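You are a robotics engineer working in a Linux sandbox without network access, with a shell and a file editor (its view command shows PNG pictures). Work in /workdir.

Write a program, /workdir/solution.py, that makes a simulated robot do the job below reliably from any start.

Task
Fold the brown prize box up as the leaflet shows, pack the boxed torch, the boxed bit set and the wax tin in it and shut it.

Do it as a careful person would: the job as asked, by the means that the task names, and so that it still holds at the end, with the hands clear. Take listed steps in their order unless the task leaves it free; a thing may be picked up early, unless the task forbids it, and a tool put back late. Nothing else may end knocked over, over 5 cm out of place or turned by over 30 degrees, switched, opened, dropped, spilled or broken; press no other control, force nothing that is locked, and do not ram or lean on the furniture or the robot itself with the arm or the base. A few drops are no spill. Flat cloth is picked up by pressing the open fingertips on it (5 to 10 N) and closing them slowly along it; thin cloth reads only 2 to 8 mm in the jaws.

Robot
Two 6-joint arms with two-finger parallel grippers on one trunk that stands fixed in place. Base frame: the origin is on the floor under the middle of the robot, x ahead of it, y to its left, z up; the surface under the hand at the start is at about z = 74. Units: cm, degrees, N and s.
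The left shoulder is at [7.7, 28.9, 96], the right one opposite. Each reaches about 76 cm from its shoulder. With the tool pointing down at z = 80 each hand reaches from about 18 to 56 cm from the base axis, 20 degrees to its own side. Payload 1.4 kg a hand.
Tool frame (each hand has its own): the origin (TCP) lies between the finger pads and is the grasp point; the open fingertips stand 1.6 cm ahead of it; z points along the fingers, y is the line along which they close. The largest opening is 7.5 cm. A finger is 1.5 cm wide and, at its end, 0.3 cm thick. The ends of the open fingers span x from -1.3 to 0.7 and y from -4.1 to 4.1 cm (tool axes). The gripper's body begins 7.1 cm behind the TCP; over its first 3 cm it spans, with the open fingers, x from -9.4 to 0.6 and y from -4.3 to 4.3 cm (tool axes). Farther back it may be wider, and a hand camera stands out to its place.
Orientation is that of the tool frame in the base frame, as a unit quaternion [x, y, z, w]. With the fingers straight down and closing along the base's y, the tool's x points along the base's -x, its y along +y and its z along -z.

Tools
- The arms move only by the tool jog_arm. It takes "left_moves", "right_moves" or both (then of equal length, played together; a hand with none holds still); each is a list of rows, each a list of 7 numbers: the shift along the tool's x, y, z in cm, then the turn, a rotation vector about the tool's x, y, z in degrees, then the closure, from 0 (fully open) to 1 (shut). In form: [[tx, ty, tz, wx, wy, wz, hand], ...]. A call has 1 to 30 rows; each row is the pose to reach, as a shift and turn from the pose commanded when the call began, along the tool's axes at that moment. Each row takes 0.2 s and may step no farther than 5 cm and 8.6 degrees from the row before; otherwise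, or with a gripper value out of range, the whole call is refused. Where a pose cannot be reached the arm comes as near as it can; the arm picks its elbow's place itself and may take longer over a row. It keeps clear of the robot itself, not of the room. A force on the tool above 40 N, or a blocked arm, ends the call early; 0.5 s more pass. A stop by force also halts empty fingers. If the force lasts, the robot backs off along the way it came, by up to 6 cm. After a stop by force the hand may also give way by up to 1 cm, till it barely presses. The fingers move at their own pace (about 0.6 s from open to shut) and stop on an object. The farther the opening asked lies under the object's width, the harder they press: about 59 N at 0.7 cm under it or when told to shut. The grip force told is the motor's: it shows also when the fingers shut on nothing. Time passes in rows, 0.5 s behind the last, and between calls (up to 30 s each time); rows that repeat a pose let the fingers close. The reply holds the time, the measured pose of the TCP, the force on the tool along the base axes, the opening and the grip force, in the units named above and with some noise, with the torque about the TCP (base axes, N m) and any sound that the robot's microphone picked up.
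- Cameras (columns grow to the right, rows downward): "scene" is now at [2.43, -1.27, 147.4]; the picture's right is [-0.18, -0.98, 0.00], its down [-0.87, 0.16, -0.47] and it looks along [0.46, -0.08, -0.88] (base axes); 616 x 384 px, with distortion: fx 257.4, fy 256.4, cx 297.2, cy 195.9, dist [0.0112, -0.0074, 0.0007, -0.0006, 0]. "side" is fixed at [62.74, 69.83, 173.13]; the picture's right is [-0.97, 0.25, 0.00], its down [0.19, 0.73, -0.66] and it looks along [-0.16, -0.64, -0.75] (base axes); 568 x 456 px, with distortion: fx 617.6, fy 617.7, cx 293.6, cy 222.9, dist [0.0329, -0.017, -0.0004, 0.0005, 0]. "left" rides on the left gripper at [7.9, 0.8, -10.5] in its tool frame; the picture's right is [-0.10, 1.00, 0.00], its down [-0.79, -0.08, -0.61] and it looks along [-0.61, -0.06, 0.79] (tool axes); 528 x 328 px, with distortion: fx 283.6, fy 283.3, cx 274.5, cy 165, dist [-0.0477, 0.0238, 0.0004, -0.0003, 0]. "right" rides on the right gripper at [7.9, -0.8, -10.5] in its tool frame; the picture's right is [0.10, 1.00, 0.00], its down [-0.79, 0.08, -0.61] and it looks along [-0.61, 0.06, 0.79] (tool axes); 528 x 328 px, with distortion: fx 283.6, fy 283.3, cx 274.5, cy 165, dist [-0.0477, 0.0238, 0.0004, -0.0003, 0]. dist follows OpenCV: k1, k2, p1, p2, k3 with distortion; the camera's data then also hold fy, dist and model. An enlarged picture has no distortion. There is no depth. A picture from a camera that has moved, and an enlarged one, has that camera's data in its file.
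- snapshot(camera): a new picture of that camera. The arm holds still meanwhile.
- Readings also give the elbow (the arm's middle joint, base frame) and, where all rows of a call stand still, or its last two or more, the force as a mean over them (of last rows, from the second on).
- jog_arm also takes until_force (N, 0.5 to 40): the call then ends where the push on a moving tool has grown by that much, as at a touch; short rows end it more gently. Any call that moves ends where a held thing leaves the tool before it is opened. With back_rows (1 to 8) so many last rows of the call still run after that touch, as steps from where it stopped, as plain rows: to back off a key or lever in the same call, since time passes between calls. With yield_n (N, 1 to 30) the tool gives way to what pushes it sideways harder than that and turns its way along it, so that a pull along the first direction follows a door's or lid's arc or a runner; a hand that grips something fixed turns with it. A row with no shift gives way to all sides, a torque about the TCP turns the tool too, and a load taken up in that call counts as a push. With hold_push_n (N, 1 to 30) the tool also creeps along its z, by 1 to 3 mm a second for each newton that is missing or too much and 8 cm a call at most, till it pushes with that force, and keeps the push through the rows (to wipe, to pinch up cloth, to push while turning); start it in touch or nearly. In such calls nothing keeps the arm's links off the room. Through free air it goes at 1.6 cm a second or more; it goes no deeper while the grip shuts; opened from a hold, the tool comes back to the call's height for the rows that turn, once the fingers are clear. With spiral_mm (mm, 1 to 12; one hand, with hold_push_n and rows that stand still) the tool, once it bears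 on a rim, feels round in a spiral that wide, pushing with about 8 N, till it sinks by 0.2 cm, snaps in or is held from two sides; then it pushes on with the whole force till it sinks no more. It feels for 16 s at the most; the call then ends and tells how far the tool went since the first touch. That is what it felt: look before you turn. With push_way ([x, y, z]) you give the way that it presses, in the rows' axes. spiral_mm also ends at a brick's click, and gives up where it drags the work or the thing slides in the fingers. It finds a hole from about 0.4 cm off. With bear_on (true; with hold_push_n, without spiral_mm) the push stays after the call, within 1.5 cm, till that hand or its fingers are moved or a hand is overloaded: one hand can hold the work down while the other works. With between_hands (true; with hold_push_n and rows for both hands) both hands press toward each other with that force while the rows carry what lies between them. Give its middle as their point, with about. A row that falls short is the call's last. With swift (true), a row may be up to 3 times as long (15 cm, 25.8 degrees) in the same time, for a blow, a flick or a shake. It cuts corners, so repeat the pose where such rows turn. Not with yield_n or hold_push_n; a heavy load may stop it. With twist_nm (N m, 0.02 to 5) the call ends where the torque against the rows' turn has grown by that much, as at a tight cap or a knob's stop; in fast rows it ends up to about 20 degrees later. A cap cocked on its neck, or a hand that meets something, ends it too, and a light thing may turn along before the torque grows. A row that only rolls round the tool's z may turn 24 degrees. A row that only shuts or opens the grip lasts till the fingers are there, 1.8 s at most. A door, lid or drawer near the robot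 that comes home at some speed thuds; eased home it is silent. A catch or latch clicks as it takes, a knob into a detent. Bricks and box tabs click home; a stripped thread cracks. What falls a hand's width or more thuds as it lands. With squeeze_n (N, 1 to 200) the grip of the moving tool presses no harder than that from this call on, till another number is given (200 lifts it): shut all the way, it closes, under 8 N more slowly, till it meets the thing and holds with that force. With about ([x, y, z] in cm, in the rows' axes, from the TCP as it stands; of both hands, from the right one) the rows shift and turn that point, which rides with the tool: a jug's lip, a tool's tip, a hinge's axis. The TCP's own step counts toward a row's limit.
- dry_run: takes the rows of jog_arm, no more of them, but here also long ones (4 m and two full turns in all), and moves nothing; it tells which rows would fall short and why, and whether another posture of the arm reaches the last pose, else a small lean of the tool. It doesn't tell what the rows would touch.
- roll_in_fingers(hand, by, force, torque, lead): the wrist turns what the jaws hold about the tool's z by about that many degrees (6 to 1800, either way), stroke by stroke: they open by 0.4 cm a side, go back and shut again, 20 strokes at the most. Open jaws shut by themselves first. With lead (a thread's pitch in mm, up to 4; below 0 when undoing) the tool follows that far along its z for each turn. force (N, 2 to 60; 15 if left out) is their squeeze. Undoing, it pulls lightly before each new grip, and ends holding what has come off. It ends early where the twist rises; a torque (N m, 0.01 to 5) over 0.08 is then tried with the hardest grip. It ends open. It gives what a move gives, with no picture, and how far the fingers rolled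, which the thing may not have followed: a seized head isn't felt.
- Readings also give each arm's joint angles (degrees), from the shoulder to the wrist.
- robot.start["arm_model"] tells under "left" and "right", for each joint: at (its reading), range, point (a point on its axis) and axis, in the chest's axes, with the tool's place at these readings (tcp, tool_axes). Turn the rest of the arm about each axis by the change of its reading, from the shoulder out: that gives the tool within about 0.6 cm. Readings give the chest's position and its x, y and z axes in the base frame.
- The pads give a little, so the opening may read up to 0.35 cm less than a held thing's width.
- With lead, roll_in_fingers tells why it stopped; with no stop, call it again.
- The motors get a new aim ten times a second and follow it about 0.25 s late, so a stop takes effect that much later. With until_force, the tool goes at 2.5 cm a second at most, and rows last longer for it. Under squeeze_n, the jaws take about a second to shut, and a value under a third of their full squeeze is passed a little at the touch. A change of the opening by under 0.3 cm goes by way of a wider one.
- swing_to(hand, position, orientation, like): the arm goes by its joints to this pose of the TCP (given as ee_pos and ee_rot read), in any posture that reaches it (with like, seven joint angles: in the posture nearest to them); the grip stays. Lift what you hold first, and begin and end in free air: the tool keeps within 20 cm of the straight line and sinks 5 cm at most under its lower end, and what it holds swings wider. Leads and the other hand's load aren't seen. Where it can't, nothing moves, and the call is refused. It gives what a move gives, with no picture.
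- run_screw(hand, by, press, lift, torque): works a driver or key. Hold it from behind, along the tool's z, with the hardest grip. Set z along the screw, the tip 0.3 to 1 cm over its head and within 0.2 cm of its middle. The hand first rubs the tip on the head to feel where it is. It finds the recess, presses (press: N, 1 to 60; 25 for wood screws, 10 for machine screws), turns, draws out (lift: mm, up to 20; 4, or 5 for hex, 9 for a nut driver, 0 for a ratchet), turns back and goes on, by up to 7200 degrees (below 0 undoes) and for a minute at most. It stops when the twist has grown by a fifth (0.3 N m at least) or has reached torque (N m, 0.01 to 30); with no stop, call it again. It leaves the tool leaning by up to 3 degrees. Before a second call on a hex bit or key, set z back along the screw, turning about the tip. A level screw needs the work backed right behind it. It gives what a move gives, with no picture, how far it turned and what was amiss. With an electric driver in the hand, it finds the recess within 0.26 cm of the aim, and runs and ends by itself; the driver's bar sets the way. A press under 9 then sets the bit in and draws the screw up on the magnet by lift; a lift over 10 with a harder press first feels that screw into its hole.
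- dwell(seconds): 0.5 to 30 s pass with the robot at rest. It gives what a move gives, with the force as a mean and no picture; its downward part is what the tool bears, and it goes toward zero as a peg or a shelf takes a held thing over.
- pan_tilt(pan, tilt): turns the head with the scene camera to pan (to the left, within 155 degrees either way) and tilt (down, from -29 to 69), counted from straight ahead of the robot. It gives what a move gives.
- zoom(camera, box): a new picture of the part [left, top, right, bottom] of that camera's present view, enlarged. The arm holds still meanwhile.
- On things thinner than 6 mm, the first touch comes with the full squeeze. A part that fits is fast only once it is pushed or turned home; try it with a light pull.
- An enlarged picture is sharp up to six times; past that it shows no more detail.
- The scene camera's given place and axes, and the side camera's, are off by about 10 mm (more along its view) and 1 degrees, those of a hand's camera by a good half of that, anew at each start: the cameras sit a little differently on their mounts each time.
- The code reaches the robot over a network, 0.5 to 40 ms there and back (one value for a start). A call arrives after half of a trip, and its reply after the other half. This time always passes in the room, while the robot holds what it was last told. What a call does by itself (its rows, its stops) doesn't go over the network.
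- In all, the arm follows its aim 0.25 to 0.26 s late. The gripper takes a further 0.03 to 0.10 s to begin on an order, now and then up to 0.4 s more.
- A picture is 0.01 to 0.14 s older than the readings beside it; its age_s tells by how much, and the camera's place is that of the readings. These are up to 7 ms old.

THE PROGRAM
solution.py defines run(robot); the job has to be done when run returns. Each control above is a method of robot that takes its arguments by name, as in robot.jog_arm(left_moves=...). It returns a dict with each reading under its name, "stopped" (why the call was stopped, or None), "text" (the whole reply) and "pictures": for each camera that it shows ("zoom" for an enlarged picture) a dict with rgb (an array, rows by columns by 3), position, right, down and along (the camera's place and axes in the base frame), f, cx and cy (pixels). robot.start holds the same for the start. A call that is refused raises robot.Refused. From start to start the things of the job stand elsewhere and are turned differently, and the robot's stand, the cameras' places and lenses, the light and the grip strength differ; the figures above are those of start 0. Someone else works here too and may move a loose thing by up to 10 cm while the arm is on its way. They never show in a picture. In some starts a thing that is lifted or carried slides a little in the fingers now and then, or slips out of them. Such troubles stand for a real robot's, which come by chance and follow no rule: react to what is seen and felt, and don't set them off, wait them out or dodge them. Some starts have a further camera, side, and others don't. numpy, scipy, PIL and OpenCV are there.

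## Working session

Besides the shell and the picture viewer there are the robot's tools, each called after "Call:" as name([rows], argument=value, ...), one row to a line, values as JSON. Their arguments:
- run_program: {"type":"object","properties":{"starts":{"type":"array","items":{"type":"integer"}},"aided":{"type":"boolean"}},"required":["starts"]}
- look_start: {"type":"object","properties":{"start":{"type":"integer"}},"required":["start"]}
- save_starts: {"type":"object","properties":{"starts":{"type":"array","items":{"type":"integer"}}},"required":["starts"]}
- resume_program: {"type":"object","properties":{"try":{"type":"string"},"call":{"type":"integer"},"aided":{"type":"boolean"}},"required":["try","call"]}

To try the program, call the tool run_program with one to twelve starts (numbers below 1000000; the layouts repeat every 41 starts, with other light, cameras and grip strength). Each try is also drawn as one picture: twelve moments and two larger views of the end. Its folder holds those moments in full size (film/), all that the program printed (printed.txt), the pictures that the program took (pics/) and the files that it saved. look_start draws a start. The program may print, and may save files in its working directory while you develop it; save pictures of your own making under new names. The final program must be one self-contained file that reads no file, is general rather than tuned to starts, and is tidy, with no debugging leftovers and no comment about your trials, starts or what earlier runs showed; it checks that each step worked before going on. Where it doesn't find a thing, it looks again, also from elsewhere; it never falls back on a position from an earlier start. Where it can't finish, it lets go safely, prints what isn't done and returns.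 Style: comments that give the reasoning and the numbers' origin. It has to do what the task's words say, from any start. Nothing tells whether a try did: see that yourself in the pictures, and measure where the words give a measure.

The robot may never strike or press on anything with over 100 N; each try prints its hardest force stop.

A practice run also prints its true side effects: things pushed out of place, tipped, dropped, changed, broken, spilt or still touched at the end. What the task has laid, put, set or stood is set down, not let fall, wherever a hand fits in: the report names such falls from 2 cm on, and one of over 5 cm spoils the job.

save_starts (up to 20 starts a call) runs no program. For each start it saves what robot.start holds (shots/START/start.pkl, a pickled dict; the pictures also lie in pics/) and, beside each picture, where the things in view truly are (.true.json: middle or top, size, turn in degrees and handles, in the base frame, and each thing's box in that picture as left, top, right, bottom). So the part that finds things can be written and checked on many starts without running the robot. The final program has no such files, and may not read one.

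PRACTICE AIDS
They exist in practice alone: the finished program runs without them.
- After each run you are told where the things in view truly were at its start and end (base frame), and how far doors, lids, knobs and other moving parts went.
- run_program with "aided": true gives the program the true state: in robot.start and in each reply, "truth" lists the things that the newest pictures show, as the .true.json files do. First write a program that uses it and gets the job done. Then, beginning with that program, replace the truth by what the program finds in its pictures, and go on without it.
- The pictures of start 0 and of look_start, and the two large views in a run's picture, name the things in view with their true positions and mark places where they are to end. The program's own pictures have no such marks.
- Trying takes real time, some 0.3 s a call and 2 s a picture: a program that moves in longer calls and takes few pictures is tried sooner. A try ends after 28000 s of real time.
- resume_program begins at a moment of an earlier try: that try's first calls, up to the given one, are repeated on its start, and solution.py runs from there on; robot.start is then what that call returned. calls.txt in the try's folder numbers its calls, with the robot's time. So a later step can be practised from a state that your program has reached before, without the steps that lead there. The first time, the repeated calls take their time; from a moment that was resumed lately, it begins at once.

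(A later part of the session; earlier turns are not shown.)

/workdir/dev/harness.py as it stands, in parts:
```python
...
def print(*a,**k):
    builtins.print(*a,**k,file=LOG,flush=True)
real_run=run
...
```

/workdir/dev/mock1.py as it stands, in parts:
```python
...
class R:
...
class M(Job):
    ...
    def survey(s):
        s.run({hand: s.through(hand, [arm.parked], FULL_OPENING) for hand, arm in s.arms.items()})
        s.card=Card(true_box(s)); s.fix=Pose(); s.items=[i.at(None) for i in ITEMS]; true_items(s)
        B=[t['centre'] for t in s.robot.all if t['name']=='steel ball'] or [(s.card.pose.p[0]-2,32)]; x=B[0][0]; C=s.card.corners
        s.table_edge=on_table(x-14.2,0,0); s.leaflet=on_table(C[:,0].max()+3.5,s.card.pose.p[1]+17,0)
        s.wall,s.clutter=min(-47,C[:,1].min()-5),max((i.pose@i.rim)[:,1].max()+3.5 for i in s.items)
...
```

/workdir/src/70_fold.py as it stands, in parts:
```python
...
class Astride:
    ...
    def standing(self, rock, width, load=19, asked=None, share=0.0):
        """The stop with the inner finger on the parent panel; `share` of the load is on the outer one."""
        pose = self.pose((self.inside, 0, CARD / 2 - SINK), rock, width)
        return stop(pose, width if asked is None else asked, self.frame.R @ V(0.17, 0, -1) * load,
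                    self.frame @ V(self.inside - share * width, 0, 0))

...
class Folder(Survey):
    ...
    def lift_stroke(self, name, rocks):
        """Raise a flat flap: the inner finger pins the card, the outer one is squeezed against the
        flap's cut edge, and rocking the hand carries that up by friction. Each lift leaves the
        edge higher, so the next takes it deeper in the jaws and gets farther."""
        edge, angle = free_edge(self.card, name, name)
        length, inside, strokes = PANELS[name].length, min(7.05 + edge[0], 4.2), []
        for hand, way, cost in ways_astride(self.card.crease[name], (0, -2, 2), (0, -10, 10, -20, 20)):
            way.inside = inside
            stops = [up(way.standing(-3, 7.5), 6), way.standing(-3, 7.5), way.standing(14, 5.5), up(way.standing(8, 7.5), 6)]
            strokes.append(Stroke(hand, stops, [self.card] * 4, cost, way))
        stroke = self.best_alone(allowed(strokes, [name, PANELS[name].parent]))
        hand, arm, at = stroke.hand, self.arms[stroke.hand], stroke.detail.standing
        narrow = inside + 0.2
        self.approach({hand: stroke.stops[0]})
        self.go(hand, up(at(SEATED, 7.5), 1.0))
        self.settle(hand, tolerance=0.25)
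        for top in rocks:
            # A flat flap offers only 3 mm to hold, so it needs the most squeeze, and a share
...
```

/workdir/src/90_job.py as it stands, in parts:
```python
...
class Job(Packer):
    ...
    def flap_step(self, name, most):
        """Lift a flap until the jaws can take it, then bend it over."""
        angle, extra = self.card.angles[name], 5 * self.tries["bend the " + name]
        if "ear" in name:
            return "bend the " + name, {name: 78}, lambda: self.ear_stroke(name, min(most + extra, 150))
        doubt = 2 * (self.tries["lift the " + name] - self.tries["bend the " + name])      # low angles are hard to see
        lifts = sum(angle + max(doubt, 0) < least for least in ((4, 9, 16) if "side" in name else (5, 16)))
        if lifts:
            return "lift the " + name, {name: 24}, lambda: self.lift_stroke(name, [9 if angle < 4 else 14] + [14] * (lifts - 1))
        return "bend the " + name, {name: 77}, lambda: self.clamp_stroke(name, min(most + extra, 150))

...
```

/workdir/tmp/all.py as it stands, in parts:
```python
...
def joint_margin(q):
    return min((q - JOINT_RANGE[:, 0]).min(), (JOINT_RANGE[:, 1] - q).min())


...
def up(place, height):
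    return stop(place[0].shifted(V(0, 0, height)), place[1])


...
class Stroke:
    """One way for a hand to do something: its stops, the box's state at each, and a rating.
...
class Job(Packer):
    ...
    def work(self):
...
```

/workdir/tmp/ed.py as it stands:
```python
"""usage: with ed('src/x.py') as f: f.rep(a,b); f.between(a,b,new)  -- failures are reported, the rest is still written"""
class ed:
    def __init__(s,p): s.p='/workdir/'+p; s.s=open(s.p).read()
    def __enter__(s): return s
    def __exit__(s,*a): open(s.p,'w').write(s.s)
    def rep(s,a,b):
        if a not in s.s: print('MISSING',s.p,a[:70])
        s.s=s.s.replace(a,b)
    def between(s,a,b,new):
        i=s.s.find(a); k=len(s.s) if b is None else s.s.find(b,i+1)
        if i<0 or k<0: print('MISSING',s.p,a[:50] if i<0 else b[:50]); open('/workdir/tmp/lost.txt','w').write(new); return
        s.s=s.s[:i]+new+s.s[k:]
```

```bash
cd /workdir && sed -i 's/builtins.print(\*a,\*\*k,file=LOG,flush=True)/builtins.print(*a,**{**k,"flush":True},file=LOG)/' dev/harness.py; export OMP_NUM_THREADS=1; (ALL=1 python dev/mock1.py 16 > tmp/f1.txt 2>&1;  python dev/mock1.py 0 1 2 3 4 5 6 7 8 >> tmp/f1.txt 2>&1) & python dev/mock1.py 10 11 12 13 14 15 17 18 19 > tmp/f2.txt 2>&1; wait; cat tmp/f1.txt tmp/f2.txt | cut -c1-400
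```

```text
16 e23 (36,-10,4)l10 beNS!no_hand_can_ beNS!no_hand_can_ beNS!no_hand_can_ beNS!no_hand_can_ beNS!no_hand_can_ beNS!no_hand_can_ GAVE UP could not bend the near side: no hand can get there T16 cpu22
0 e28 (42,-14,0)l9 beNS!no_hand_can_ beNS!no_hand_can_ beNS!no_hand_can_ beNS!no_hand_can_ beNS!no_hand_can_ beNS!no_hand_can_ GAVE UP could not bend the near side: no hand can get there T19 cpu20
1 e33 (47,-10,0)l10 beNS!no_hand_can_ beNS!no_hand_can_ beNS!no_hand_can_ beNS!no_hand_can_ beNS!no_hand_can_ beNS!no_hand_can_ GAVE UP could not bend the near side: no hand can get there T16 cpu21
2 e18 (34,-10,0)l10 beNS!no_hand_can_ beNS!no_hand_can_ beNS!no_hand_can_ beNS!no_hand_can_ beNS!no_hand_can_ beNS!no_hand_can_ GAVE UP could not bend the near side: no hand can get there T19 cpu21
3 e28 (41,-10,4)l10 beNS!no_hand_can_ beNS!no_hand_can_ beNS!no_hand_can_ beNS!no_hand_can_ beNS!no_hand_can_ beNS!no_hand_can_ GAVE UP could not bend the near side: no hand can get there T16 cpu21
4 e28 (40,-10,0)l10 beNS!no_hand_can_ beNS!no_hand_can_ beNS!no_hand_can_ beNS!no_hand_can_ beNS!no_hand_can_ beNS!no_hand_can_ GAVE UP could not bend the near side: no hand can get there T15 cpu21
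5 e33 (46,-19,0)l9 beNS!no_hand_can_ beNS!no_hand_can_ beNS!no_hand_can_ beNS!no_hand_can_ beNS!no_hand_can_ beNS!no_hand_can_ GAVE UP could not bend the near side: no hand can get there T18 cpu19
6 e28 (41,-10,0)l10 beNS!no_hand_can_ beNS!no_hand_can_ beNS!no_hand_can_ beNS!no_hand_can_ beNS!no_hand_can_ beNS!no_hand_can_ GAVE UP could not bend the near side: no hand can get there T16 cpu21
7 e27 (41,-10,0)l10 beNS!no_hand_can_ beNS!no_hand_can_ beNS!no_hand_can_ beNS!no_hand_can_ beNS!no_hand_can_ beNS!no_hand_can_ GAVE UP could not bend the near side: no hand can get there T19 cpu21
8 e28 (41,-10,0)l9 beNS!no_hand_can_ beNS!no_hand_can_ beNS!no_hand_can_ beNS!no_hand_can_ beNS!no_hand_can_ beNS!no_hand_can_ GAVE UP could not bend the near side: no hand can get there T16 cpu22
10 e28 (41,-12,4)l10 beNS!no_hand_can_ beNS!no_hand_can_ beNS!no_hand_can_ beNS!no_hand_can_ beNS!no_hand_can_ beNS!no_hand_can_ GAVE UP could not bend the near side: no hand can get there T16 cpu21
11 e28 (41,-13,4)l9 beNS!no_hand_can_ beNS!no_hand_can_ beNS!no_hand_can_ beNS!no_hand_can_ beNS!no_hand_can_ beNS!no_hand_can_ GAVE UP could not bend the near side: no hand can get there T19 cpu20
12 e28 (42,-16,0)l9 beNS!no_hand_can_ beNS!no_hand_can_ beNS!no_hand_can_ beNS!no_hand_can_ beNS!no_hand_can_ beNS!no_hand_can_ GAVE UP could not bend the near side: no hand can get there T19 cpu19
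13 e33 (47,-10,0)l10 beNS!no_hand_can_ beNS!no_hand_can_ beNS!no_hand_can_ beNS!no_hand_can_ beNS!no_hand_can_ beNS!no_hand_can_ GAVE UP could not bend the near side: no hand can get there T15 cpu21
14 e23 (36,-10,0)l10 beNS!no_hand_can_ beNS!no_hand_can_ beNS!no_hand_can_ beNS!no_hand_can_ beNS!no_hand_can_ beNS!no_hand_can_ GAVE UP could not bend the near side: no hand can get there T16 cpu22
15 e23 beNS!no_hand_can_ beNS!no_hand_can_ beNS!no_hand_can_ beNS!no_hand_can_ beNS!no_hand_can_ beNS!no_hand_can_ GAVE UP could not bend the near side: no hand can get there T3 cpu21
17 e28 (41,-10,0)l10 beNS!no_hand_can_ beNS!no_hand_can_ beNS!no_hand_can_ beNS!no_hand_can_ beNS!no_hand_can_ beNS!no_hand_can_ GAVE UP could not bend the near side: no hand can get there T16 cpu21
18 e28 beNS!no_hand_can_ beNS!no_hand_can_ beNS!no_hand_can_ beNS!no_hand_can_ beNS!no_hand_can_ beNS!no_hand_can_ GAVE UP could not bend the near side: no hand can get there T2 cpu19
19 e23 (36,-16,0)l10 beNS!no_hand_can_ beNS!no_hand_can_ beNS!no_hand_can_ beNS!no_hand_can_ beNS!no_hand_can_ beNS!no_hand_can_ GAVE UP could not bend the near side: no hand can get there T20 cpu19
```

```bash
cd /workdir && sed -i 's/if "ear" in name:/if name.endswith(" ear"):/' src/90_job.py; export OMP_NUM_THREADS=1; ALL=1 timeout 200 python dev/mock1.py 16 2>&1 | tail -5 | cut -c1-600
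```

```text
16 e23 (36,-10,4)l10 liNSl10!a_pose_is_ou liNSr10 beNSr6 liFSr10 beFSr8 beNFEl7 beFFEl7 crIWl8 roFWl7l7 (34,-7,12)l10 beNBEr8 beFBEr7 liNWr10 beNWr9 liFWr10 beFWr8 liLFr10 beLFr5 liLr9 raBWr5 paBTl8 paBBSl10 paWTl4 shLr6r9l8r8 T709 cpu33
```

```bash
cd /workdir && cat > tmp/q.py <<'E'
import sys;sys.path.insert(0,'/workdir/dev')
from mock1 import *
class Q(M):
    def note_trouble(s,e): traceback.print_exc(limit=-3); print(s.arms['left'].aim,s.arms['right'].aim); raise SystemExit
j=Q(R(16)); j.log=''; j.survey(); j.work()
E
OMP_NUM_THREADS=1 python tmp/q.py 2>&1 | grep -v '\^' | cut -c1-200
```

```text
Traceback (most recent call last):
  File "/workdir/tmp/all.py", line 902, in go
    self.run({hand: self.line(hand, stops, speed)}, **options)
  File "/workdir/tmp/all.py", line 897, in run
    why = self.play(paths, **options)
  File "/workdir/dev/mock1.py", line 11, in play
    if min(joint_margin(q) for path in paths.values() for q, *_ in path) < 1.0: raise Trouble("a pose is out of reach")
off.Trouble: a pose is out of reach
[-63.38  65.72  55.21  57.39   3.08  22.65] [-17. -20. 112.  70.   0.  -0.]
```

```bash
cd /workdir && cat > tmp/q.py <<'E'
import sys;sys.path.insert(0,'/workdir/dev')
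from mock1 import *
class Q(M):
    def play(s,paths,**k):
        for h,p in paths.items():
            if min(joint_margin(q) for q,*_ in p)<1: print(np.array([q for q,*_ in p])); traceback.print_stack(limit=4); raise SystemExit
        return super().play(paths,**k)
j=Q(R(16)); j.log=''; j.survey(); j.work()
E
OMP_NUM_THREADS=1 python tmp/q.py 2>&1 | grep -v '\^' | cut -c1-200 | head -12; grep -ho 'lift[ a-z]*<[^>]*>' runs/0[3-6]*/printed.txt | sort | uniq -c | sort -rn | head -12
```

```text
[[-62.81  66.6   53.27  59.11   1.46  23.2 ]
 [-62.24  67.58  51.17  60.92  -0.15  23.76]
 [-61.67  68.66  48.9   62.84  -1.74  24.34]
 [-61.11  69.86  46.42  64.87  -3.32  24.93]
 [-60.56  71.21  43.68  67.05  -4.88  25.54]
 [-60.01  72.75  40.6   69.42  -6.42  26.17]
 [-59.47  74.52  37.08  72.03  -7.95  26.81]
 [-58.93  76.65  32.85  75.01  -9.46  27.46]
 [-58.41  79.43  27.33  78.66 -10.95  28.14]
 [-57.89  84.85  16.41  85.04 -12.42  28.83]]
  File "/workdir/tmp/all.py", line 1531, in lift_stroke
    self.go(hand, at(rock, max(seated * cos(rock) + length * cos(slant), narrow), press, narrow, share * (rock < 0)),
      9 lift near side <1.00 r[-9  0]z[-1  0]>
      8 lift far side <1.00 r[9 0]z[1 0]>
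      5 lift near wing <1.00 r[ -8 -19]z[-1  0]>
      4 lift far wing <1.00 r[  8 -19]z[1 0]>
      2 lift inner wall <1.00 l[ 0 16]z[0 4] r[-4  0]z[0 0]>
      1 lift lid flap <1.00 r[  0 -26]z[ 0 -1]>
      1 lift lid <0.94 r[  9 -22]z[ 0 -5] l[-4  3]z[-3  1]>
      1 lift lid <0.94 r[  9 -19]z[ 0 -5] l[-4  3]z[-3  1]>
      1 lift far side <0.74 r[ 9 -2]z[1 0]>
      1 lift far side <0.65 r[ 9 -2]z[1 0]>
      1 lift far side <0.42 r[ 9 -2]z[1 0]>
      1 lift far side <0.16 r[ 9 -2]z[1 0]>
```

```bash
cd /workdir && PYTHONPATH=tmp python - <<'E'
from ed import ed
with ed('src/70_fold.py') as f:
    f.rep("way.standing(14, 5.5), up(way.standing(8, 7.5), 6)]\n            strokes.append(Stroke(hand, stops, [self.card] * 4, cost, way))",
          "way.standing(14, 4.4), up(way.standing(8, 7.5), 6)]\n            reach = np.linalg.norm(way.frame.p - self.arms[hand].foot)          # the less stretched arm is the stiffer\n            strokes.append(Stroke(hand, stops, [self.card] * 4, cost + reach / 200, way))")
E
export OMP_NUM_THREADS=1; (python dev/mock1.py 0 1 2 3 4 5 6 7 8 > tmp/f1.txt 2>&1) & python dev/mock1.py 10 11 12 13 14 15 17 18 19 > tmp/f2.txt 2>&1; wait; cat tmp/f1.txt tmp/f2.txt | cut -c1-300
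```

```text
0 e28 (42,-14,0)l9 (35,-10,0)l9 (36,-8,16)l10 T691 cpu32
1 e33 (47,-10,0)l10 beNSr2 (41,-10,0)l10 (41,-7,16)l10 T680 cpu32
2 e18 (34,-10,0)l10 (30,-7,12)l10 T672 cpu33
3 e28 (41,-10,4)l10 (35,-10,0)l10 (36,-7,16)l10 T689 cpu32
4 e28 (40,-10,0)l10 (35,-10,0)l10 (36,-7,12)l10 (35,-7,8)l10 T696 cpu34
5 e33 (46,-19,0)l9 (40,-16,0)l9 (41,-10,4)l9 (41,-8,12)r10 T698 cpu30
6 e28 (41,-10,0)l10 (35,-10,0)l10 (36,-7,12)l10 T686 cpu32
7 e27 (41,-10,0)l10 (35,-10,0)l10 (35,-7,16)l10 T691 cpu33
8 e28 (41,-10,0)l9 (35,-10,0)l10 (36,-7,12)l10 T686 cpu32
10 e28 (41,-12,4)l10 (35,-10,0)l10 (36,-7,16)l10 T693 cpu33
11 e28 (41,-13,4)l9 (35,-13,0)l10 (36,-7,16)l10 T685 cpu35
12 e28 (42,-16,0)l9 (35,-18,0)l9 (35,-8,4)l9 (36,-8,16)l10 T708 cpu38
13 e33 (47,-10,0)l10 beNSr2 (41,-10,0)l10 (41,-7,16)l10 T681 cpu33
14 e23 (36,-10,0)l10 roFWr8!the_hands_ha (34,-10,4)l9 (32,-7,12)l10 T682 cpu39
15 e23 (34,-10,0)l10 (32,-7,12)l10 T673 cpu36
17 e28 (41,-10,0)l10 (35,-10,0)l10 (36,-7,12)l10 paBT!no_hand_can_ paBT!no_hand_can_ paBT!no_hand_can_ paBT!no_hand_can_ paBT!no_hand_can_ paBT!no_hand_can_ GAVE UP could not pack the boxed torch: no hand can get there T578 cpu52
18 e28 (35,-10,0)l10 (36,-7,12)l10 T669 cpu30
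19 e23 (36,-16,0)l10 (32,-7,12)r10 T675 cpu34
```

```bash
cd /workdir && ls && wc -l src/* dev/* && cat build.sh && cat dev/x.py && cat dev/harness.py
```

```text
build.sh
dev
last.sh
mont.py
pics
pk.sh
runs
shots
solution.py
src
start0
tmp
   133 src/10_geom.py
   165 src/20_arm.py
   124 src/25_card.py
   142 src/30_vision.py
   188 src/35_track.py
   197 src/40_rig.py
   253 src/60_plan.py
   159 src/65_survey.py
   531 src/70_fold.py
    78 src/80_pack.py
   163 src/90_job.py
    23 dev/data.py
    47 dev/e1.py
    27 dev/e2.py
    48 dev/e3.py
    40 dev/feas.py
    18 dev/feas2.py
   145 dev/harness.py
    42 dev/kin.py
    31 dev/mock0.py
    38 dev/mock1.py
    59 dev/mot0.py
    24 dev/off.py
    18 dev/t1.py
    22 dev/t2.py
    21 dev/t3.py
    13 dev/t4.py
    73 dev/vis.py
    30 dev/why.py
     9 dev/x.py
  2861 total
#!/bin/bash
# usage: build.sh [dev script]   (no argument: final program)
cd /workdir
if [ -z "$1" ]; then cat src/*.py > solution.py; else cat src/*.py dev/harness.py $1 > solution.py; fi
class Dev(Logged,Job): pass
def script(robot):
    if robot.start['time']>1:
        job=resume(Dev,robot); job.tries=Counter(); job.wary=False; job.summary=''; job.survey=lambda:None
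    else: job=Dev(robot)
    try:
        job.survey(); vars(job).pop('survey',0); print('room',job.leaflet.p,job.leaflet.yaw,job.table_edge.p,job.table_edge.yaw,job.wall,job.clutter); job.work(); job.summary+=' DONE'
    except (Trouble,robot.Refused) as e: job.summary+=' GAVE UP '+str(e); job.let_go()
    finally: builtins.print(job.summary)

# ================================================================== development harness
import pickle, glob, os, traceback, time as _time
np.set_printoptions(precision=2, suppress=True, linewidth=170)
import builtins
LOG=None
def print(*a,**k):
    builtins.print(*a,**{**k,"flush":True},file=LOG)
real_run=run
class Spy:
    def __init__(s, robot):
        s._r=robot; s.start=robot.start; s.Refused=robot.Refused; s.n=0; s.t=robot.start.get('time',0); s.truth={}; s.fresh=[]; s.note(robot.start)
    def note(s,r):
        s.t=r.get('time',s.t); s.last=r
        if r.get('truth'):
            s.fresh=r['truth']
            if not hasattr(s,'rich') or sum(t['name'].endswith(('side','front wall','back wall')) for t in s.fresh)>1: s.rich=s.fresh
            for t in r['truth']: s.truth[t['name']]=t
    def __getattr__(s,name):
        f=getattr(s._r,name)
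        def call(**k):
            r=f(**k); s.n+=1; s.note(r)
            if name in('jog_arm','dwell','swing_to'):
                for l in r['text'].split('\n'):
                    if not l.startswith(('time','left_','right_','chest','head pan','left joints allow','right joints allow','stops so far')): print(f'  >>[{s.n}]',l[:150])
            return r
        return call
def short(n): return ''.join(w[0] for w in n[16:].split()).upper()
def angles(spy):
    return ' '.join(f"{short(t['name'])}={t['now']:.0f}" for t in sorted(spy.fresh,key=lambda t:t['name']) if 'now' in t and abs(t['now'])>0.5 and t['name'].startswith('brown'))+' '+' '.join(f"box{t['centre']} {t['yaw']} {t['tilt']}" for t in spy.fresh if t['name']=='brown prize box')
def enc(o):
    if isinstance(o,View): return ('__obj__','View',enc({k:(v if k!='rgb' else v.shape) for k,v in vars(o).items() if k in('rgb','pose','focal','centre','dist','cast')}))
    if type(o).__module__==Pose.__module__ and hasattr(o,'__dict__'): return ('__obj__',type(o).__name__,enc(vars(o)))
    if isinstance(o,dict): return {k:enc(v) for k,v in o.items()}
    if isinstance(o,list): return [enc(v) for v in o]
    if type(o) is tuple: return tuple(enc(v) for v in o)
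    if isinstance(o,np.ndarray): return o.copy()
    return o
def dec(o):
    if type(o) is tuple and len(o)==3 and isinstance(o[0],str) and o[0]=='__obj__':
        x=object.__new__(globals()[o[1]]); x.__dict__.update(dec(o[2]))
        if o[1]=='View' and type(x.rgb) is tuple: x.rgb=np.zeros(x.rgb,np.uint8)
        return x
    if isinstance(o,dict): return {k:dec(v) for k,v in o.items()}
    if isinstance(o,list): return [dec(v) for v in o]
    if type(o) is tuple: return tuple(dec(v) for v in o)
    return o
STATES={}
def keep(job):
    r=job.robot; STATES[r.n]=dict(n=r.n,t=r.t,truth=dict(r.truth),key=[*job.arms['left'].read_pose.p,*job.arms['right'].read_pose.p],state=enc({k:v for k,v in vars(job).items() if k not in('robot','last_look')}))
def mark(job,name):
    keep(job); print(f'== {name}: call {job.robot.n} t {job.robot.t}')
def load_state(cls,robot,d):
    if isinstance(d,str): d=pickle.load(open(d,'rb'))
    job=object.__new__(cls); job.__dict__.update(dec(d['state'])); job.robot=robot; job._card=vars(job).get('card') or job._card; robot.n=d['n']; robot.truth={**d['truth'],**robot.truth}
    if 'mock' in vars(robot._r):
        for h,a in job.arms.items(): robot._r.put(h,a.commanded.p,a.commanded.R)
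    return job
def state_of(run,n):
    return pickle.load(open(glob.glob(f'/workdir/runs/{run:03d}_*/states.pkl')[0],'rb'))[n]
def resume(cls,robot):
    """find the logged state that matches robot.start"""
    if 'mock' in vars(robot._r): return load_state(cls,robot,state_of(*robot._r.at))
    key=V(*robot.start['left_ee_pos'],*robot.start['right_ee_pos'])
    for f in sorted(glob.glob('/workdir/runs/*/index.pkl'))[::-1]:
        hits=[n for n,t,k in pickle.load(open(f,'rb')) if abs(t-robot.start['time'])<0.06 and abs(key-k).max()<0.15]
        if hits:
            print('resumed',f.split('/')[-2],hits[-1]); return load_state(cls,robot,pickle.load(open(f.replace('index','states'),'rb'))[hits[-1]])
    raise Exception('no state')
def run(robot):
    global LOG
    if not hasattr(robot,'mock') or 'mock' not in vars(robot): LOG=open('log.txt','w')
    robot=Spy(robot); t0=_time.time()
    try: script(robot)
    finally:
        pickle.dump(STATES,open('states.pkl','wb')); pickle.dump([(n,d['t'],d['key']) for n,d in STATES.items()],open('index.pkl','wb'))
        builtins.print(f'end call {robot.n} t {robot.t} cpu {_time.process_time():.0f}')
def peek(job,tag,at=(0,0,2),w=40,cam='side'):
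    if cam in HANDS: job.hand_view(cam)
    elif cam in job.lenses:
        L=job.lenses[cam]; P=job.card.pose@V(*at); c=L.project(P); size=V(*L.rgb.shape[1::-1]); h=size/size[0]*w/2*L.focal[0]/(L.pose.inv()@P)[2]
        c=np.clip(c,h,size-h); im=job.robot.zoom(camera=cam,box=[float(v) for v in (*(c-h),*(c+h))])["pictures"]["zoom"]["rgb"]; cv2.imwrite(f"peek_{job.robot.n:04d}.png",cv2.putText(im[...,::-1].copy(),str(job.robot.n),(4,22),0,0.8,(0,255,255),2))
    B=job.card.pose.inv(); keep(job)
    print(f'[{job.robot.n}]',tag,*[f"{h[0]}{(B@a.tip).p.round(1)}e{(B.R@(a.tip.p-a.target.p)).round(1)}o{a.opening:.1f}F{(B.R@a.felt).round().astype(int)}" for h,a in job.arms.items() if abs(a.aim-a.parked).max()>3 and (a.push[2]>-15 or a.opening>0.3)],brief(true_card(job.robot.truth.values()),job.card) if job.robot.truth else '')
def true_box(job):
    t=job.robot.truth['brown prize box']; return on_table(*t['centre'][:2],t['yaw']-180)
def now(job,n): return job.robot.truth['brown prize box '+n]['now']
TN=lambda n:'brown prize box '+n.replace('near','right').replace('far','left').replace('wing','lid wing')
def true_card(things,old=None):
    T={t['name']:t for t in things}; ang=dict(old.angles) if old else {}
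    ang.update({n:T[TN(n)]['now'] for n in PANELS if TN(n) in T})
    c=Card(Pose(),ang); src=[];dst=[]
    for n,p in PANELS.items():
        k='brown prize box' if n=='floor' else TN(n)
        if k in T and (n in('floor','near side','far side','front wall','back wall') or TN(p.parent) in T and n in('lid','near front ear','far front ear','near back ear','far back ear')): src.append((c.frame[n]@((p.low+p.high)/2))[:2]); dst.append(T[k]['centre'][:2])
    src=np.array(src);dst=np.array(dst); a=src-src.mean(0);b=dst-dst.mean(0)
    yaw=atan2((a[:,0]*b[:,1]-a[:,1]*b[:,0]).sum(),(a*b).sum()); p=dst.mean(0)-RZ(yaw)[:2,:2]@src.mean(0)
    return Card(on_table(*p,yaw),ang)
def brief(c,old=None): return f"({c.pose.p[0]:.1f},{c.pose.p[1]:.1f},{c.pose.yaw:.1f}) "+' '.join(f"{''.join(w[0] for w in n.split()) if 'wing' not in n else n[0]+'W'}={a:.0f}" for n,a in c.angles.items() if abs(a-(old.angles[n] if old else 0))>1.5)
VIEWS=[]
class Logged:
    def take(s,r):
        super().take(r); keep(s)
    @property
    def mock(s): return 'mock' in vars(s.robot._r)
    def log_view(s,v,cam):
        if not s.mock:
            keep(s); pickle.dump(dict(n=s.robot.n,cam=cam,rgb=v.rgb,focal=v.focal,centre=v.centre,dist=v.dist,p=v.pose.p,R=v.pose.R,fresh=s.robot.fresh),open(f'view_{s.robot.n:04d}.pkl','wb'))
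        return v
    def head_view(s,*a,**k): return s.log_view(super().head_view(*a,**k),'scene')
    def hand_view(s,h): return s.log_view(super().hand_view(h),h)
    def peek(s,at=(0,0,3),w=36,cam='side'):
        if not s.mock: peek(s,'',at,w,cam)
    def note(s,tag,hand,*names):
        a=s.arms[hand]; print(f"{tag}:"+','.join(f"{s.robot.truth[TN(n)]['now']:.0f}" if TN(n) in s.robot.truth else '' for n in dict.fromkeys(names))+(f"/{a.opening:.1f}" if a.push[2]<-15 else 'e%.1f,%.1f'%tuple((s.card.crease[names[0]].R.T@(a.tip.p-a.target.p))[::2])),end=' ')
    def noted(s,best):
        B=s.card.pose.inv(); print('<%.2f'%best[0],*[f"{k.hand[0]}{(B@k.stops[1][0].p)[:2].round().astype(int)}z{(-10*B.R@k.stops[1][0].R[:,2])[:2].round().astype(int)}" for k in best[1:]],end='> ')
    def note_cal(s,arm,shots,offs): print('cal',arm.name,*['%d/%.1f'%(len(o),np.sqrt(np.mean(o**2))) for o in offs],arm.errors[:9].round(1))
    def note_fit(s,m): print('fit%.0f'%m,end=' ')
    def note_gain(s,g): print('gain%.1f'%g*int(g>0.3),end=' ')
    def note_grip(s,item,seen,arm): print('grip',arm.opening,seen and (seen.p-item.pose.p)[:2].round(1),end=' ')
    def note_trouble(s,e): print('TROUBLE',type(e).__name__,str(e)[:120]); s.summary+='!'+type(e).__name__[0]; s.peek()
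    def note_step(s,what,goal=None):
        keep(s); print(f'#{s.robot.n}',what.replace(' the',''),brief(Card(goal)) if goal else '',end=' ')
        s.summary+=' '+what[:2]+''.join(w[0] for w in what.split()[2:]).upper()
    summary=''
    def observe(s,*g):
        super().observe(*g); print(f'\n   => [{s.robot.n} {s.robot.t:.0f}s]',brief(s.card,g[-1]),end=' ')
        if s.robot.truth:
            c=Card(true_card(s.robot.rich,s.card).pose,true_card(s.robot.truth.values(),s.card).angles)
            if not hasattr(s,'fix'): s.fix=s.card.pose@c.pose.inv()
            print('T',brief(Card(s.fix@c.pose,c.angles),s.card),end=' ')
        if 40<s.card.lid_turn<80: print(*[(s.card.pose.inv()@i.pose).p[:2].round(1) for i in s.items],end='')
        print(); keep(s)
def true_items(job):
    for it in job.items:
        t=job.robot.truth.get(it.name)
        if t: it.pose=job.fix@Pose(t['centre'],RZ(t['yaw']))
def upgrade(job):
    job.card=Card(job.box); job.backdrop=job.box@Pose((15.7,0,0)); job.fix=job.box@true_card(job.robot.truth.values()).pose.inv()
    job.items=[i.at(None) for i in ITEMS]; true_items(job)
    for a in job.arms.values(): a.push=np.zeros(6); a.parked=V(a.side*25,-20,112,70,0,0)
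def tight(job):
    L=job.lenses['side']; uv=L.project(job.card.corners); size=V(*L.rgb.shape[1::-1])
    return [float(v) for v in (*np.clip(uv.min(0)-8,0,size),*np.clip(uv.max(0)+8,0,size))]
```

```bash
cd /workdir && cat src/90_job.py src/65_survey.py
```

```text
# ------------------------------------------------------------------ the job

MOST_TRIES = 6
# Poses of the box (x, y, turn) to choose from, and those at which both arms have the most room
# before and after the front wall is rolled.
BOX_POSES = V(*product(np.arange(26, 50, 1.5), np.arange(-22, -1, 1.5), range(-24, 29, 4)))
HANDIEST = {False: V(35, -10, 2), True: V(35, -7, 16)}


def carried(points, poses, back=False):
    """Points of the box frame as they lie with the box at each of these poses, or the other way round."""
    flat, origins, turns = points[:, :2] @ (1, 1j), poses[:, :2] @ (1, 1j), np.exp(1j * np.radians(poses[:, 2]))
    flat = (flat[:, None] - origins) / turns if back else flat[:, None] * turns + origins
    return np.stack([flat.real, flat.imag, 0 * flat.real], -1)


class Job(Packer):
    def __init__(self, robot):
        super().__init__(robot)
        self.tries = Counter()

    def awkwardness(self, poses):
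        """A cost for having the box at each of these poses."""
        card, shape = self.card, Card(Pose(), self.card.angles)
        # The table must lie under the fingers that pin the floor and that lift the near flaps.
        supported = [(-7, -4, 0), (-7, 3, 0)]
        supported += [(-13.5, 0, 0)] * (card.angles["near side"] < 45)
        supported += [(-12.5, -19, 0)] * (card.rolled and card.angles["near wing"] < 45)
        overhang = -(self.table_edge.inv() @ carried(V(*supported), poses))[..., 0].min(0)
        leaflet = -(self.leaflet.inv() @ carried(shape.corners, poses))[..., 0].max(0)
        items = np.full(len(poses), 9.0)
        for item, share in product([item for item in self.items if not item.packed], (0.5, 1)):
            rim = item.pose @ np.linspace(item.rim, np.roll(item.rim, 1, 0), 16 // len(item.rim), False).reshape(-1, 3)
            rim = carried(rim, share * poses + (1 - share) * V(*card.pose.p[:2], card.pose.yaw), back=True)
            gaps = shape.distance(rim.reshape(-1, 3), ["floor", *ROLLED]).reshape(rim.shape[:2])
            if not card.rolled:         # a finger has to get in before the inner wall's edge
                gaps = np.minimum(gaps, np.linalg.norm(rim - V(0, 17.5, 0), axis=2) - 1.2)
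            items = np.minimum(items, gaps.min(0) + 2 * (1 - share))
        lacks = V(overhang / 0.6, (7 - leaflet) / 2, (2.5 - leaflet) / 0.3, (1.8 - items) / 0.3)
        return (((poses - HANDIEST[card.rolled]) / V(4, 4, 8)) ** 2).sum(1) + (np.maximum(lacks, 0) ** 2).sum(0)

    def better_pose(self):
        costs = self.awkwardness(np.vstack([BOX_POSES, V(*self.card.pose.p[:2], self.card.pose.yaw)]))
        return on_table(*BOX_POSES[costs.argmin()]) if costs.min() < costs[-1] - 2 else None

    def pose_with_room(self, do):
        """Rehearse a step with the box at other poses, until the arms can do it."""
        real, failed, poses = self.card, [self.card.pose], BOX_POSES[self.awkwardness(BOX_POSES).argsort()]
        try:
            for pose in (on_table(*pose) for pose in poses):
                if len(failed) < 12 and not any((pose.gap(tried) < V(2.5, 7)).all() for tried in failed):
                    self.card, self.rehearsing = Card(pose, real.angles), True
                    with suppress(Trouble):
                        do()
                    failed.append(pose)
        except Ready:
            return self.card.pose
        finally:
            self.card, self.rehearsing = real, False
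        return None

    def let_go(self):
        """From wherever a stroke broke off: stop pressing, free the fingers and lift them clear."""
        for hand, arm in sorted(self.arms.items(), key=lambda pair: -pair[1].push[2]):      # the pinning hand last
            if arm.tip.p[2] < TABLE + 20:
                arm.aim, arm.asked_opening = in_range(arm.q), min(arm.opening + 1.5, FULL_OPENING)
                self.play({hand: [(arm.aim, arm.asked_opening, share * arm.push) for share in (0.7, 0.4, 0.1, 0, 0)]})
                path = self.line(hand, [arm.tip.shifted(V(0, 0, 7))], 6)
                self.play({hand: [(in_range(q), *rest) for q, *rest in path]})

    def flap_step(self, name, most):
        """Lift a flap until the jaws can take it, then bend it over."""
        angle, extra = self.card.angles[name], 5 * self.tries["bend the " + name]
        if name.endswith(" ear"):
            return "bend the " + name, {name: 78}, lambda: self.ear_stroke(name, min(most + extra, 150))
        doubt = 2 * (self.tries["lift the " + name] - self.tries["bend the " + name])      # low angles are hard to see
        lifts = sum(angle + max(doubt, 0) < least for least in ((4, 9, 16) if "side" in name else (5, 16)))
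        if lifts:
            return "lift the " + name, {name: 24}, lambda: self.lift_stroke(name, [9 if angle < 4 else 14] + [14] * (lifts - 1))
        return "bend the " + name, {name: 77}, lambda: self.clamp_stroke(name, min(most + extra, 150))

    def next_step(self):
        """The first thing on the leaflet that is still to do: its name, the angles that it
        should leave, and how to do it."""
        card, angles = self.card, self.card.angles

        def short(name, enough):
            return angles[name] < enough - 4 * self.tries["bend the " + name]

        if not card.rolled:
            for side in SIDES:
                if short(side + " side", 70) and angles[side + " front ear"] < 25:
                    return self.flap_step(side + " side", 142)
            for name in "near front ear", "far front ear":
                if short(name, 64):
                    return self.flap_step(name, 135)
            if angles["wall top"] + angles["inner wall"] < 25:
                return "crease the inner wall", dict(zip(FRONT_CHAIN, (46, 4, 46))), self.crease_stroke
            if angles["front wall"] < 36:
                return "raise the front wall", {"front wall": 52}, self.raise_stroke
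            return "roll the front wall", ROLLED, self.front_stroke
        if not self.clicked and self.tries["lock the tabs"] < 2:
            return "lock the tabs", dict(zip(FRONT_CHAIN, (52, 20, 70))), self.front_stroke
        for name in "near back ear", "far back ear":
            if short(name, 64) and card.lid_turn < 80:
                return self.flap_step(name, 135)
        if card.lid_turn < 13:
            for name, most, enough in ("near wing", 135, 62), ("far wing", 135, 62), ("lid flap", 150, 70):
                if short(name, enough):
                    return self.flap_step(name, most)
            return "lift the lid", {"back wall": 18, "lid": 4}, self.lid_lift
        if card.lid_turn < 40:
            return "raise the back wall", {"back wall": 48, "lid": 7, "near back ear": 86, "far back ear": 86}, self.back_stroke
        for item in self.items:
            if card.lid_turn < 80 and not item.packed:
                return "pack the " + item.name, {}, lambda: self.pack_stroke(item)
        if card.lid_turn < 175 or min(angles[name] for name in (*WINGS, "lid flap")) < 50:
            return "shut the lid", SHUT, self.shut_stroke
        return None

    def attempt(self, do, outcome):
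        """Do a step and see what came of it. Returns the trouble that it ran into, if any."""
        before, trouble = self.card, None
        try:
            do()
            self.card = self.card.bent(outcome)
        except (Trouble, self.robot.Refused) as error:
            trouble = error
            self.note_trouble(error)
            self.let_go()
        self.wary = not isinstance(trouble, Moved)          # a false alarm must not come again and again
        self.observe(self.card.bent(outcome), before)
        return trouble

    def work(self):
        trouble = None
        while step := self.next_step():
            what, outcome, do = step
            if self.tries[what] >= MOST_TRIES:
                raise Trouble("could not " + what + (": %s" % trouble if trouble else ""))
            self.variety = min(0.15 * self.tries[what], 0.4)
            goal = self.pose_with_room(do) if isinstance(trouble, NoRoom) else self.better_pose()
            if goal:
                self.note_step("move to", goal)
                self.attempt(lambda: (self.slide if self.card.rolled else self.drag)(goal), {})
            self.note_step(what)
            self.tries[what] += 1
            trouble = self.attempt(do, outcome)


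def run(robot):
    job = Job(robot)
    try:
        job.survey()
        job.work()
        if not job.clicked:
            print("Not sure: the front wall stands, but its tabs were not heard to click.")
    except (Trouble, robot.Refused) as trouble:
        with suppress(Trouble, robot.Refused):
            job.let_go()
        print("Not done, the box is not folded, packed and shut: %s." % trouble)


# ------------------------------------------------------------------ looking

LOOK_MARGIN = 4


class Moved(Trouble):
    """Something no longer lies where it was seen."""


class Ready(Exception):
    """Ends the rehearsal of a step: a way to do it has been found."""


class Survey(Planner):
    """Finds the things, calibrates the head camera and both arms on the flat blank, and keeps watch."""

    def __init__(self, robot):
        super().__init__(robot)
        self.pan = robot.start["head pan, tilt"][0]
        self.last_look, self.wary, self.rehearsing = None, True, False

    def face(self, pan):
        self.robot.pan_tilt(pan=float(pan), tilt=58)
        return self.head_view()

    def seek(self, what, search, *views):
        """Try `search` on these pictures, then with the head turned aside, then on the hands' pictures."""
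        def pictures():
            yield from views
            yield from [self.face(self.pan + turn) for turn in (50, 25, -25, -50, 0)][::-1]
            yield from map(self.hand_view, HANDS)

        for view in pictures():
            if pose := search(view):
                return pose
        raise Trouble("the %s was not found" % what)

    def find_box(self, cards, turns):
        def search(view):
            score, pose = max((search_box(view, card, turns) for card in cards), key=lambda pair: pair[0])
            return pose if score > 0.5 else None
        return self.seek("box", search, self.face(self.pan))

    def find_items(self, *views):
        for item in self.items:
            near = (item.pose or self.card.pose).p
            item.pose = self.seek(item.name, lambda view: search_item(view, item, self.card, near), *views)
            rim = item.pose @ item.rim
            item.packed = zone_gap(self.card.pose.inv() @ rim).min() > -0.8
            self.clutter = max(self.clutter, rim[:, 1].max() + 3.5)

    def survey(self):
        self.run({hand: self.through(hand, [arm.parked], FULL_OPENING) for hand, arm in self.arms.items()})
        blank = self.find_box([Card(on_table(40, 0, 0))], range(-180, 180, 4))
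        self.pan = atan2(*blank.p[1::-1]) / 2
        self.face(self.pan)
        view = self.head_view(Card(blank).corners, 6)
        fix = view.locate(blank, (2, 2), (24, 12, 6, 3, 3))[0] @ view.pose.inv()
        # All is measured against the blank from here on. The search gave its turn only roughly.
        untwist = Pose(blank.p, RZ(-fix.yaw)) @ Pose(-blank.p)
        self.card, self.head_fix = Card(untwist @ blank), untwist @ fix
        wide = self.head_view()
        self.leaflet = search_leaflet(wide, self.card.pose)
        self.table_edge = search_table_edge(wide, self.card.pose, self.leaflet)
        # Toward the right, only the room round the parked arm and the blank is known to be free.
        self.wall, self.clutter = min(-47, self.card.corners[:, 1].min() - 5), self.card.corners[:, 1].max()
        self.items = [item.at(None) for item in ITEMS]
        self.find_items(wide)
        for arm in self.arms.values():
            self.calibrate(arm)

    def calibration_tour(self, arm, count):
        """Postures over the blank that show it well and differ as much as possible."""
        lens, blank, options = self.lenses[arm.name], self.card.pose, []
        for a in self.chance.uniform(-1, 1, (4000, 6)):
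            place = blank @ (V(0, -3, 13) + a[:3] * V(12, 20, 5))
            bearing = atan2(*(arm.foot - place)[1::-1])
            q = arm.joints_for(Pose(place, RZ(bearing) @ RX(40 * a[3]) @ tool(110 * a[4], 20 + 35 * a[5])))
            if joint_margin(q) < 8:
                continue
            uv = lens.project(blank @ BLANK_POINTS, arm.true_camera(q, arm.errors))
            seen = lens.holds(uv, 25) & (uv[:, 1] < 0.62 * lens.rgb.shape[0])        # the fingers fill the rest
            if min((abs(BLANK_NORMALS[seen, :2]) > 0.7).sum(0)) < 30:
                continue
            balls = arm_balls(arm, q, FULL_OPENING)
            if min(self.room_gap(balls), (balls[:, 2] - balls[:, 3]).min() - TABLE) > 5.5:
                options.append(q)
        if len(options) < count:
            raise Trouble("the blank is out of the %s hand's reach" % arm.name)
        options = np.array(options)
        scaled = options / options.std(0)
        chosen = [np.linalg.norm(scaled - scaled.mean(0), axis=1).argmin()]
        while len(chosen) < count:
            chosen.append(cdist(scaled, scaled[chosen]).min(1).argmax())
        tour = [chosen.pop(0)]
        while chosen:
            tour.append(min(chosen, key=lambda k: abs(options[k] - options[tour[-1]]).max()))
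            chosen.remove(tour[-1])
        return options[tour]

    def calibrate(self, arm):
        """Find the errors in the arm's readings from its camera's pictures of the blank."""
        def misfits(errors, shots):
            return [view.misfit(edges, arm.true_camera(q, errors)) for view, q, edges in shots]

        def fit(shots):
            arm.errors = ARM_SPREAD * robust_fit(lambda x: np.concatenate(misfits(x * ARM_SPREAD, shots)) / 6,
                                                 arm.errors / ARM_SPREAD, 3)[0]

        for _ in range(3):
            arm.errors, before, shots = 0 * ARM_SPREAD, self.card, []
            for q in self.calibration_tour(arm, 12):
                path = self.route(arm.name, stop(arm.tip_at(q), FULL_OPENING), self.arms[other(arm.name)].q)
                self.play({arm.name: path + path[-1:] * 2})
                view = self.hand_view(arm.name)
                _, edges = view.locate(before.pose, (1.5, 4), (40, 30, 20, 12, 6, 3, 3))
                if len(edges[0]) > 50:
                    shots.append((view, arm.link_angles, edges))
                    fit(shots)
            self.note_cal(arm, shots, misfits(arm.errors, shots))
            shots = [shot for shot, off in zip(shots, misfits(arm.errors, shots)) if np.sqrt(np.mean(off ** 2)) < 3]
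            self.observe(before)
            if len(shots) >= 8 and (before.pose.gap(self.card.pose) < V(0.4, 1.2)).all():
                return fit(shots)
        raise Trouble("the %s arm could not be calibrated" % arm.name)

    def match_box(self, guesses):
        """Fit the box to an enlarged picture and tell whether it fits well."""
        points = np.vstack([guess.corners for guess in guesses])
        match = BoxMatch(self.head_view(points, LOOK_MARGIN), guesses[0].pose.p)
        self.card, self.last_look = match.best(guesses), (points, match)
        self.note_fit(match.misfit(self.card))
        return match.misfit(self.card) < 12 and match.view.holds(match.view.project(self.card.corners)).all()

    def observe(self, *guesses):
        """Take the hands away and see how the box is folded and where everything lies."""
        self.rest(*HANDS)
        if not self.match_box(guesses):
            pose = self.find_box(guesses, range(-60, 61, 4))
            self.match_box([Card(pose, guess.angles) for guess in guesses])
        if self.card.angles["front wall"] > 78:         # it stands upright only when rolled, which hides the rest
            self.card = self.card.bent(ROLLED)
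        if self.card.lid_turn < 80:
            self.find_items(self.last_look[1].view, self.head_view())

    def approach(self, places):
        """Bring hands to the start of a stroke, and make sure that nobody has moved the box meanwhile."""
        if self.rehearsing:
            raise Ready
        self.travel(places)
        if self.wary:
            points, before = self.last_look
            view = self.head_view(points, LOOK_MARGIN)
            gained = broad_area((before.brown < -0.7) & (view.card_evidence() > 0.7), 0.4, view.scale(self.card.pose.p))
            self.note_gain(gained)
            if gained > 3:
                raise Moved("the box has been moved")
```

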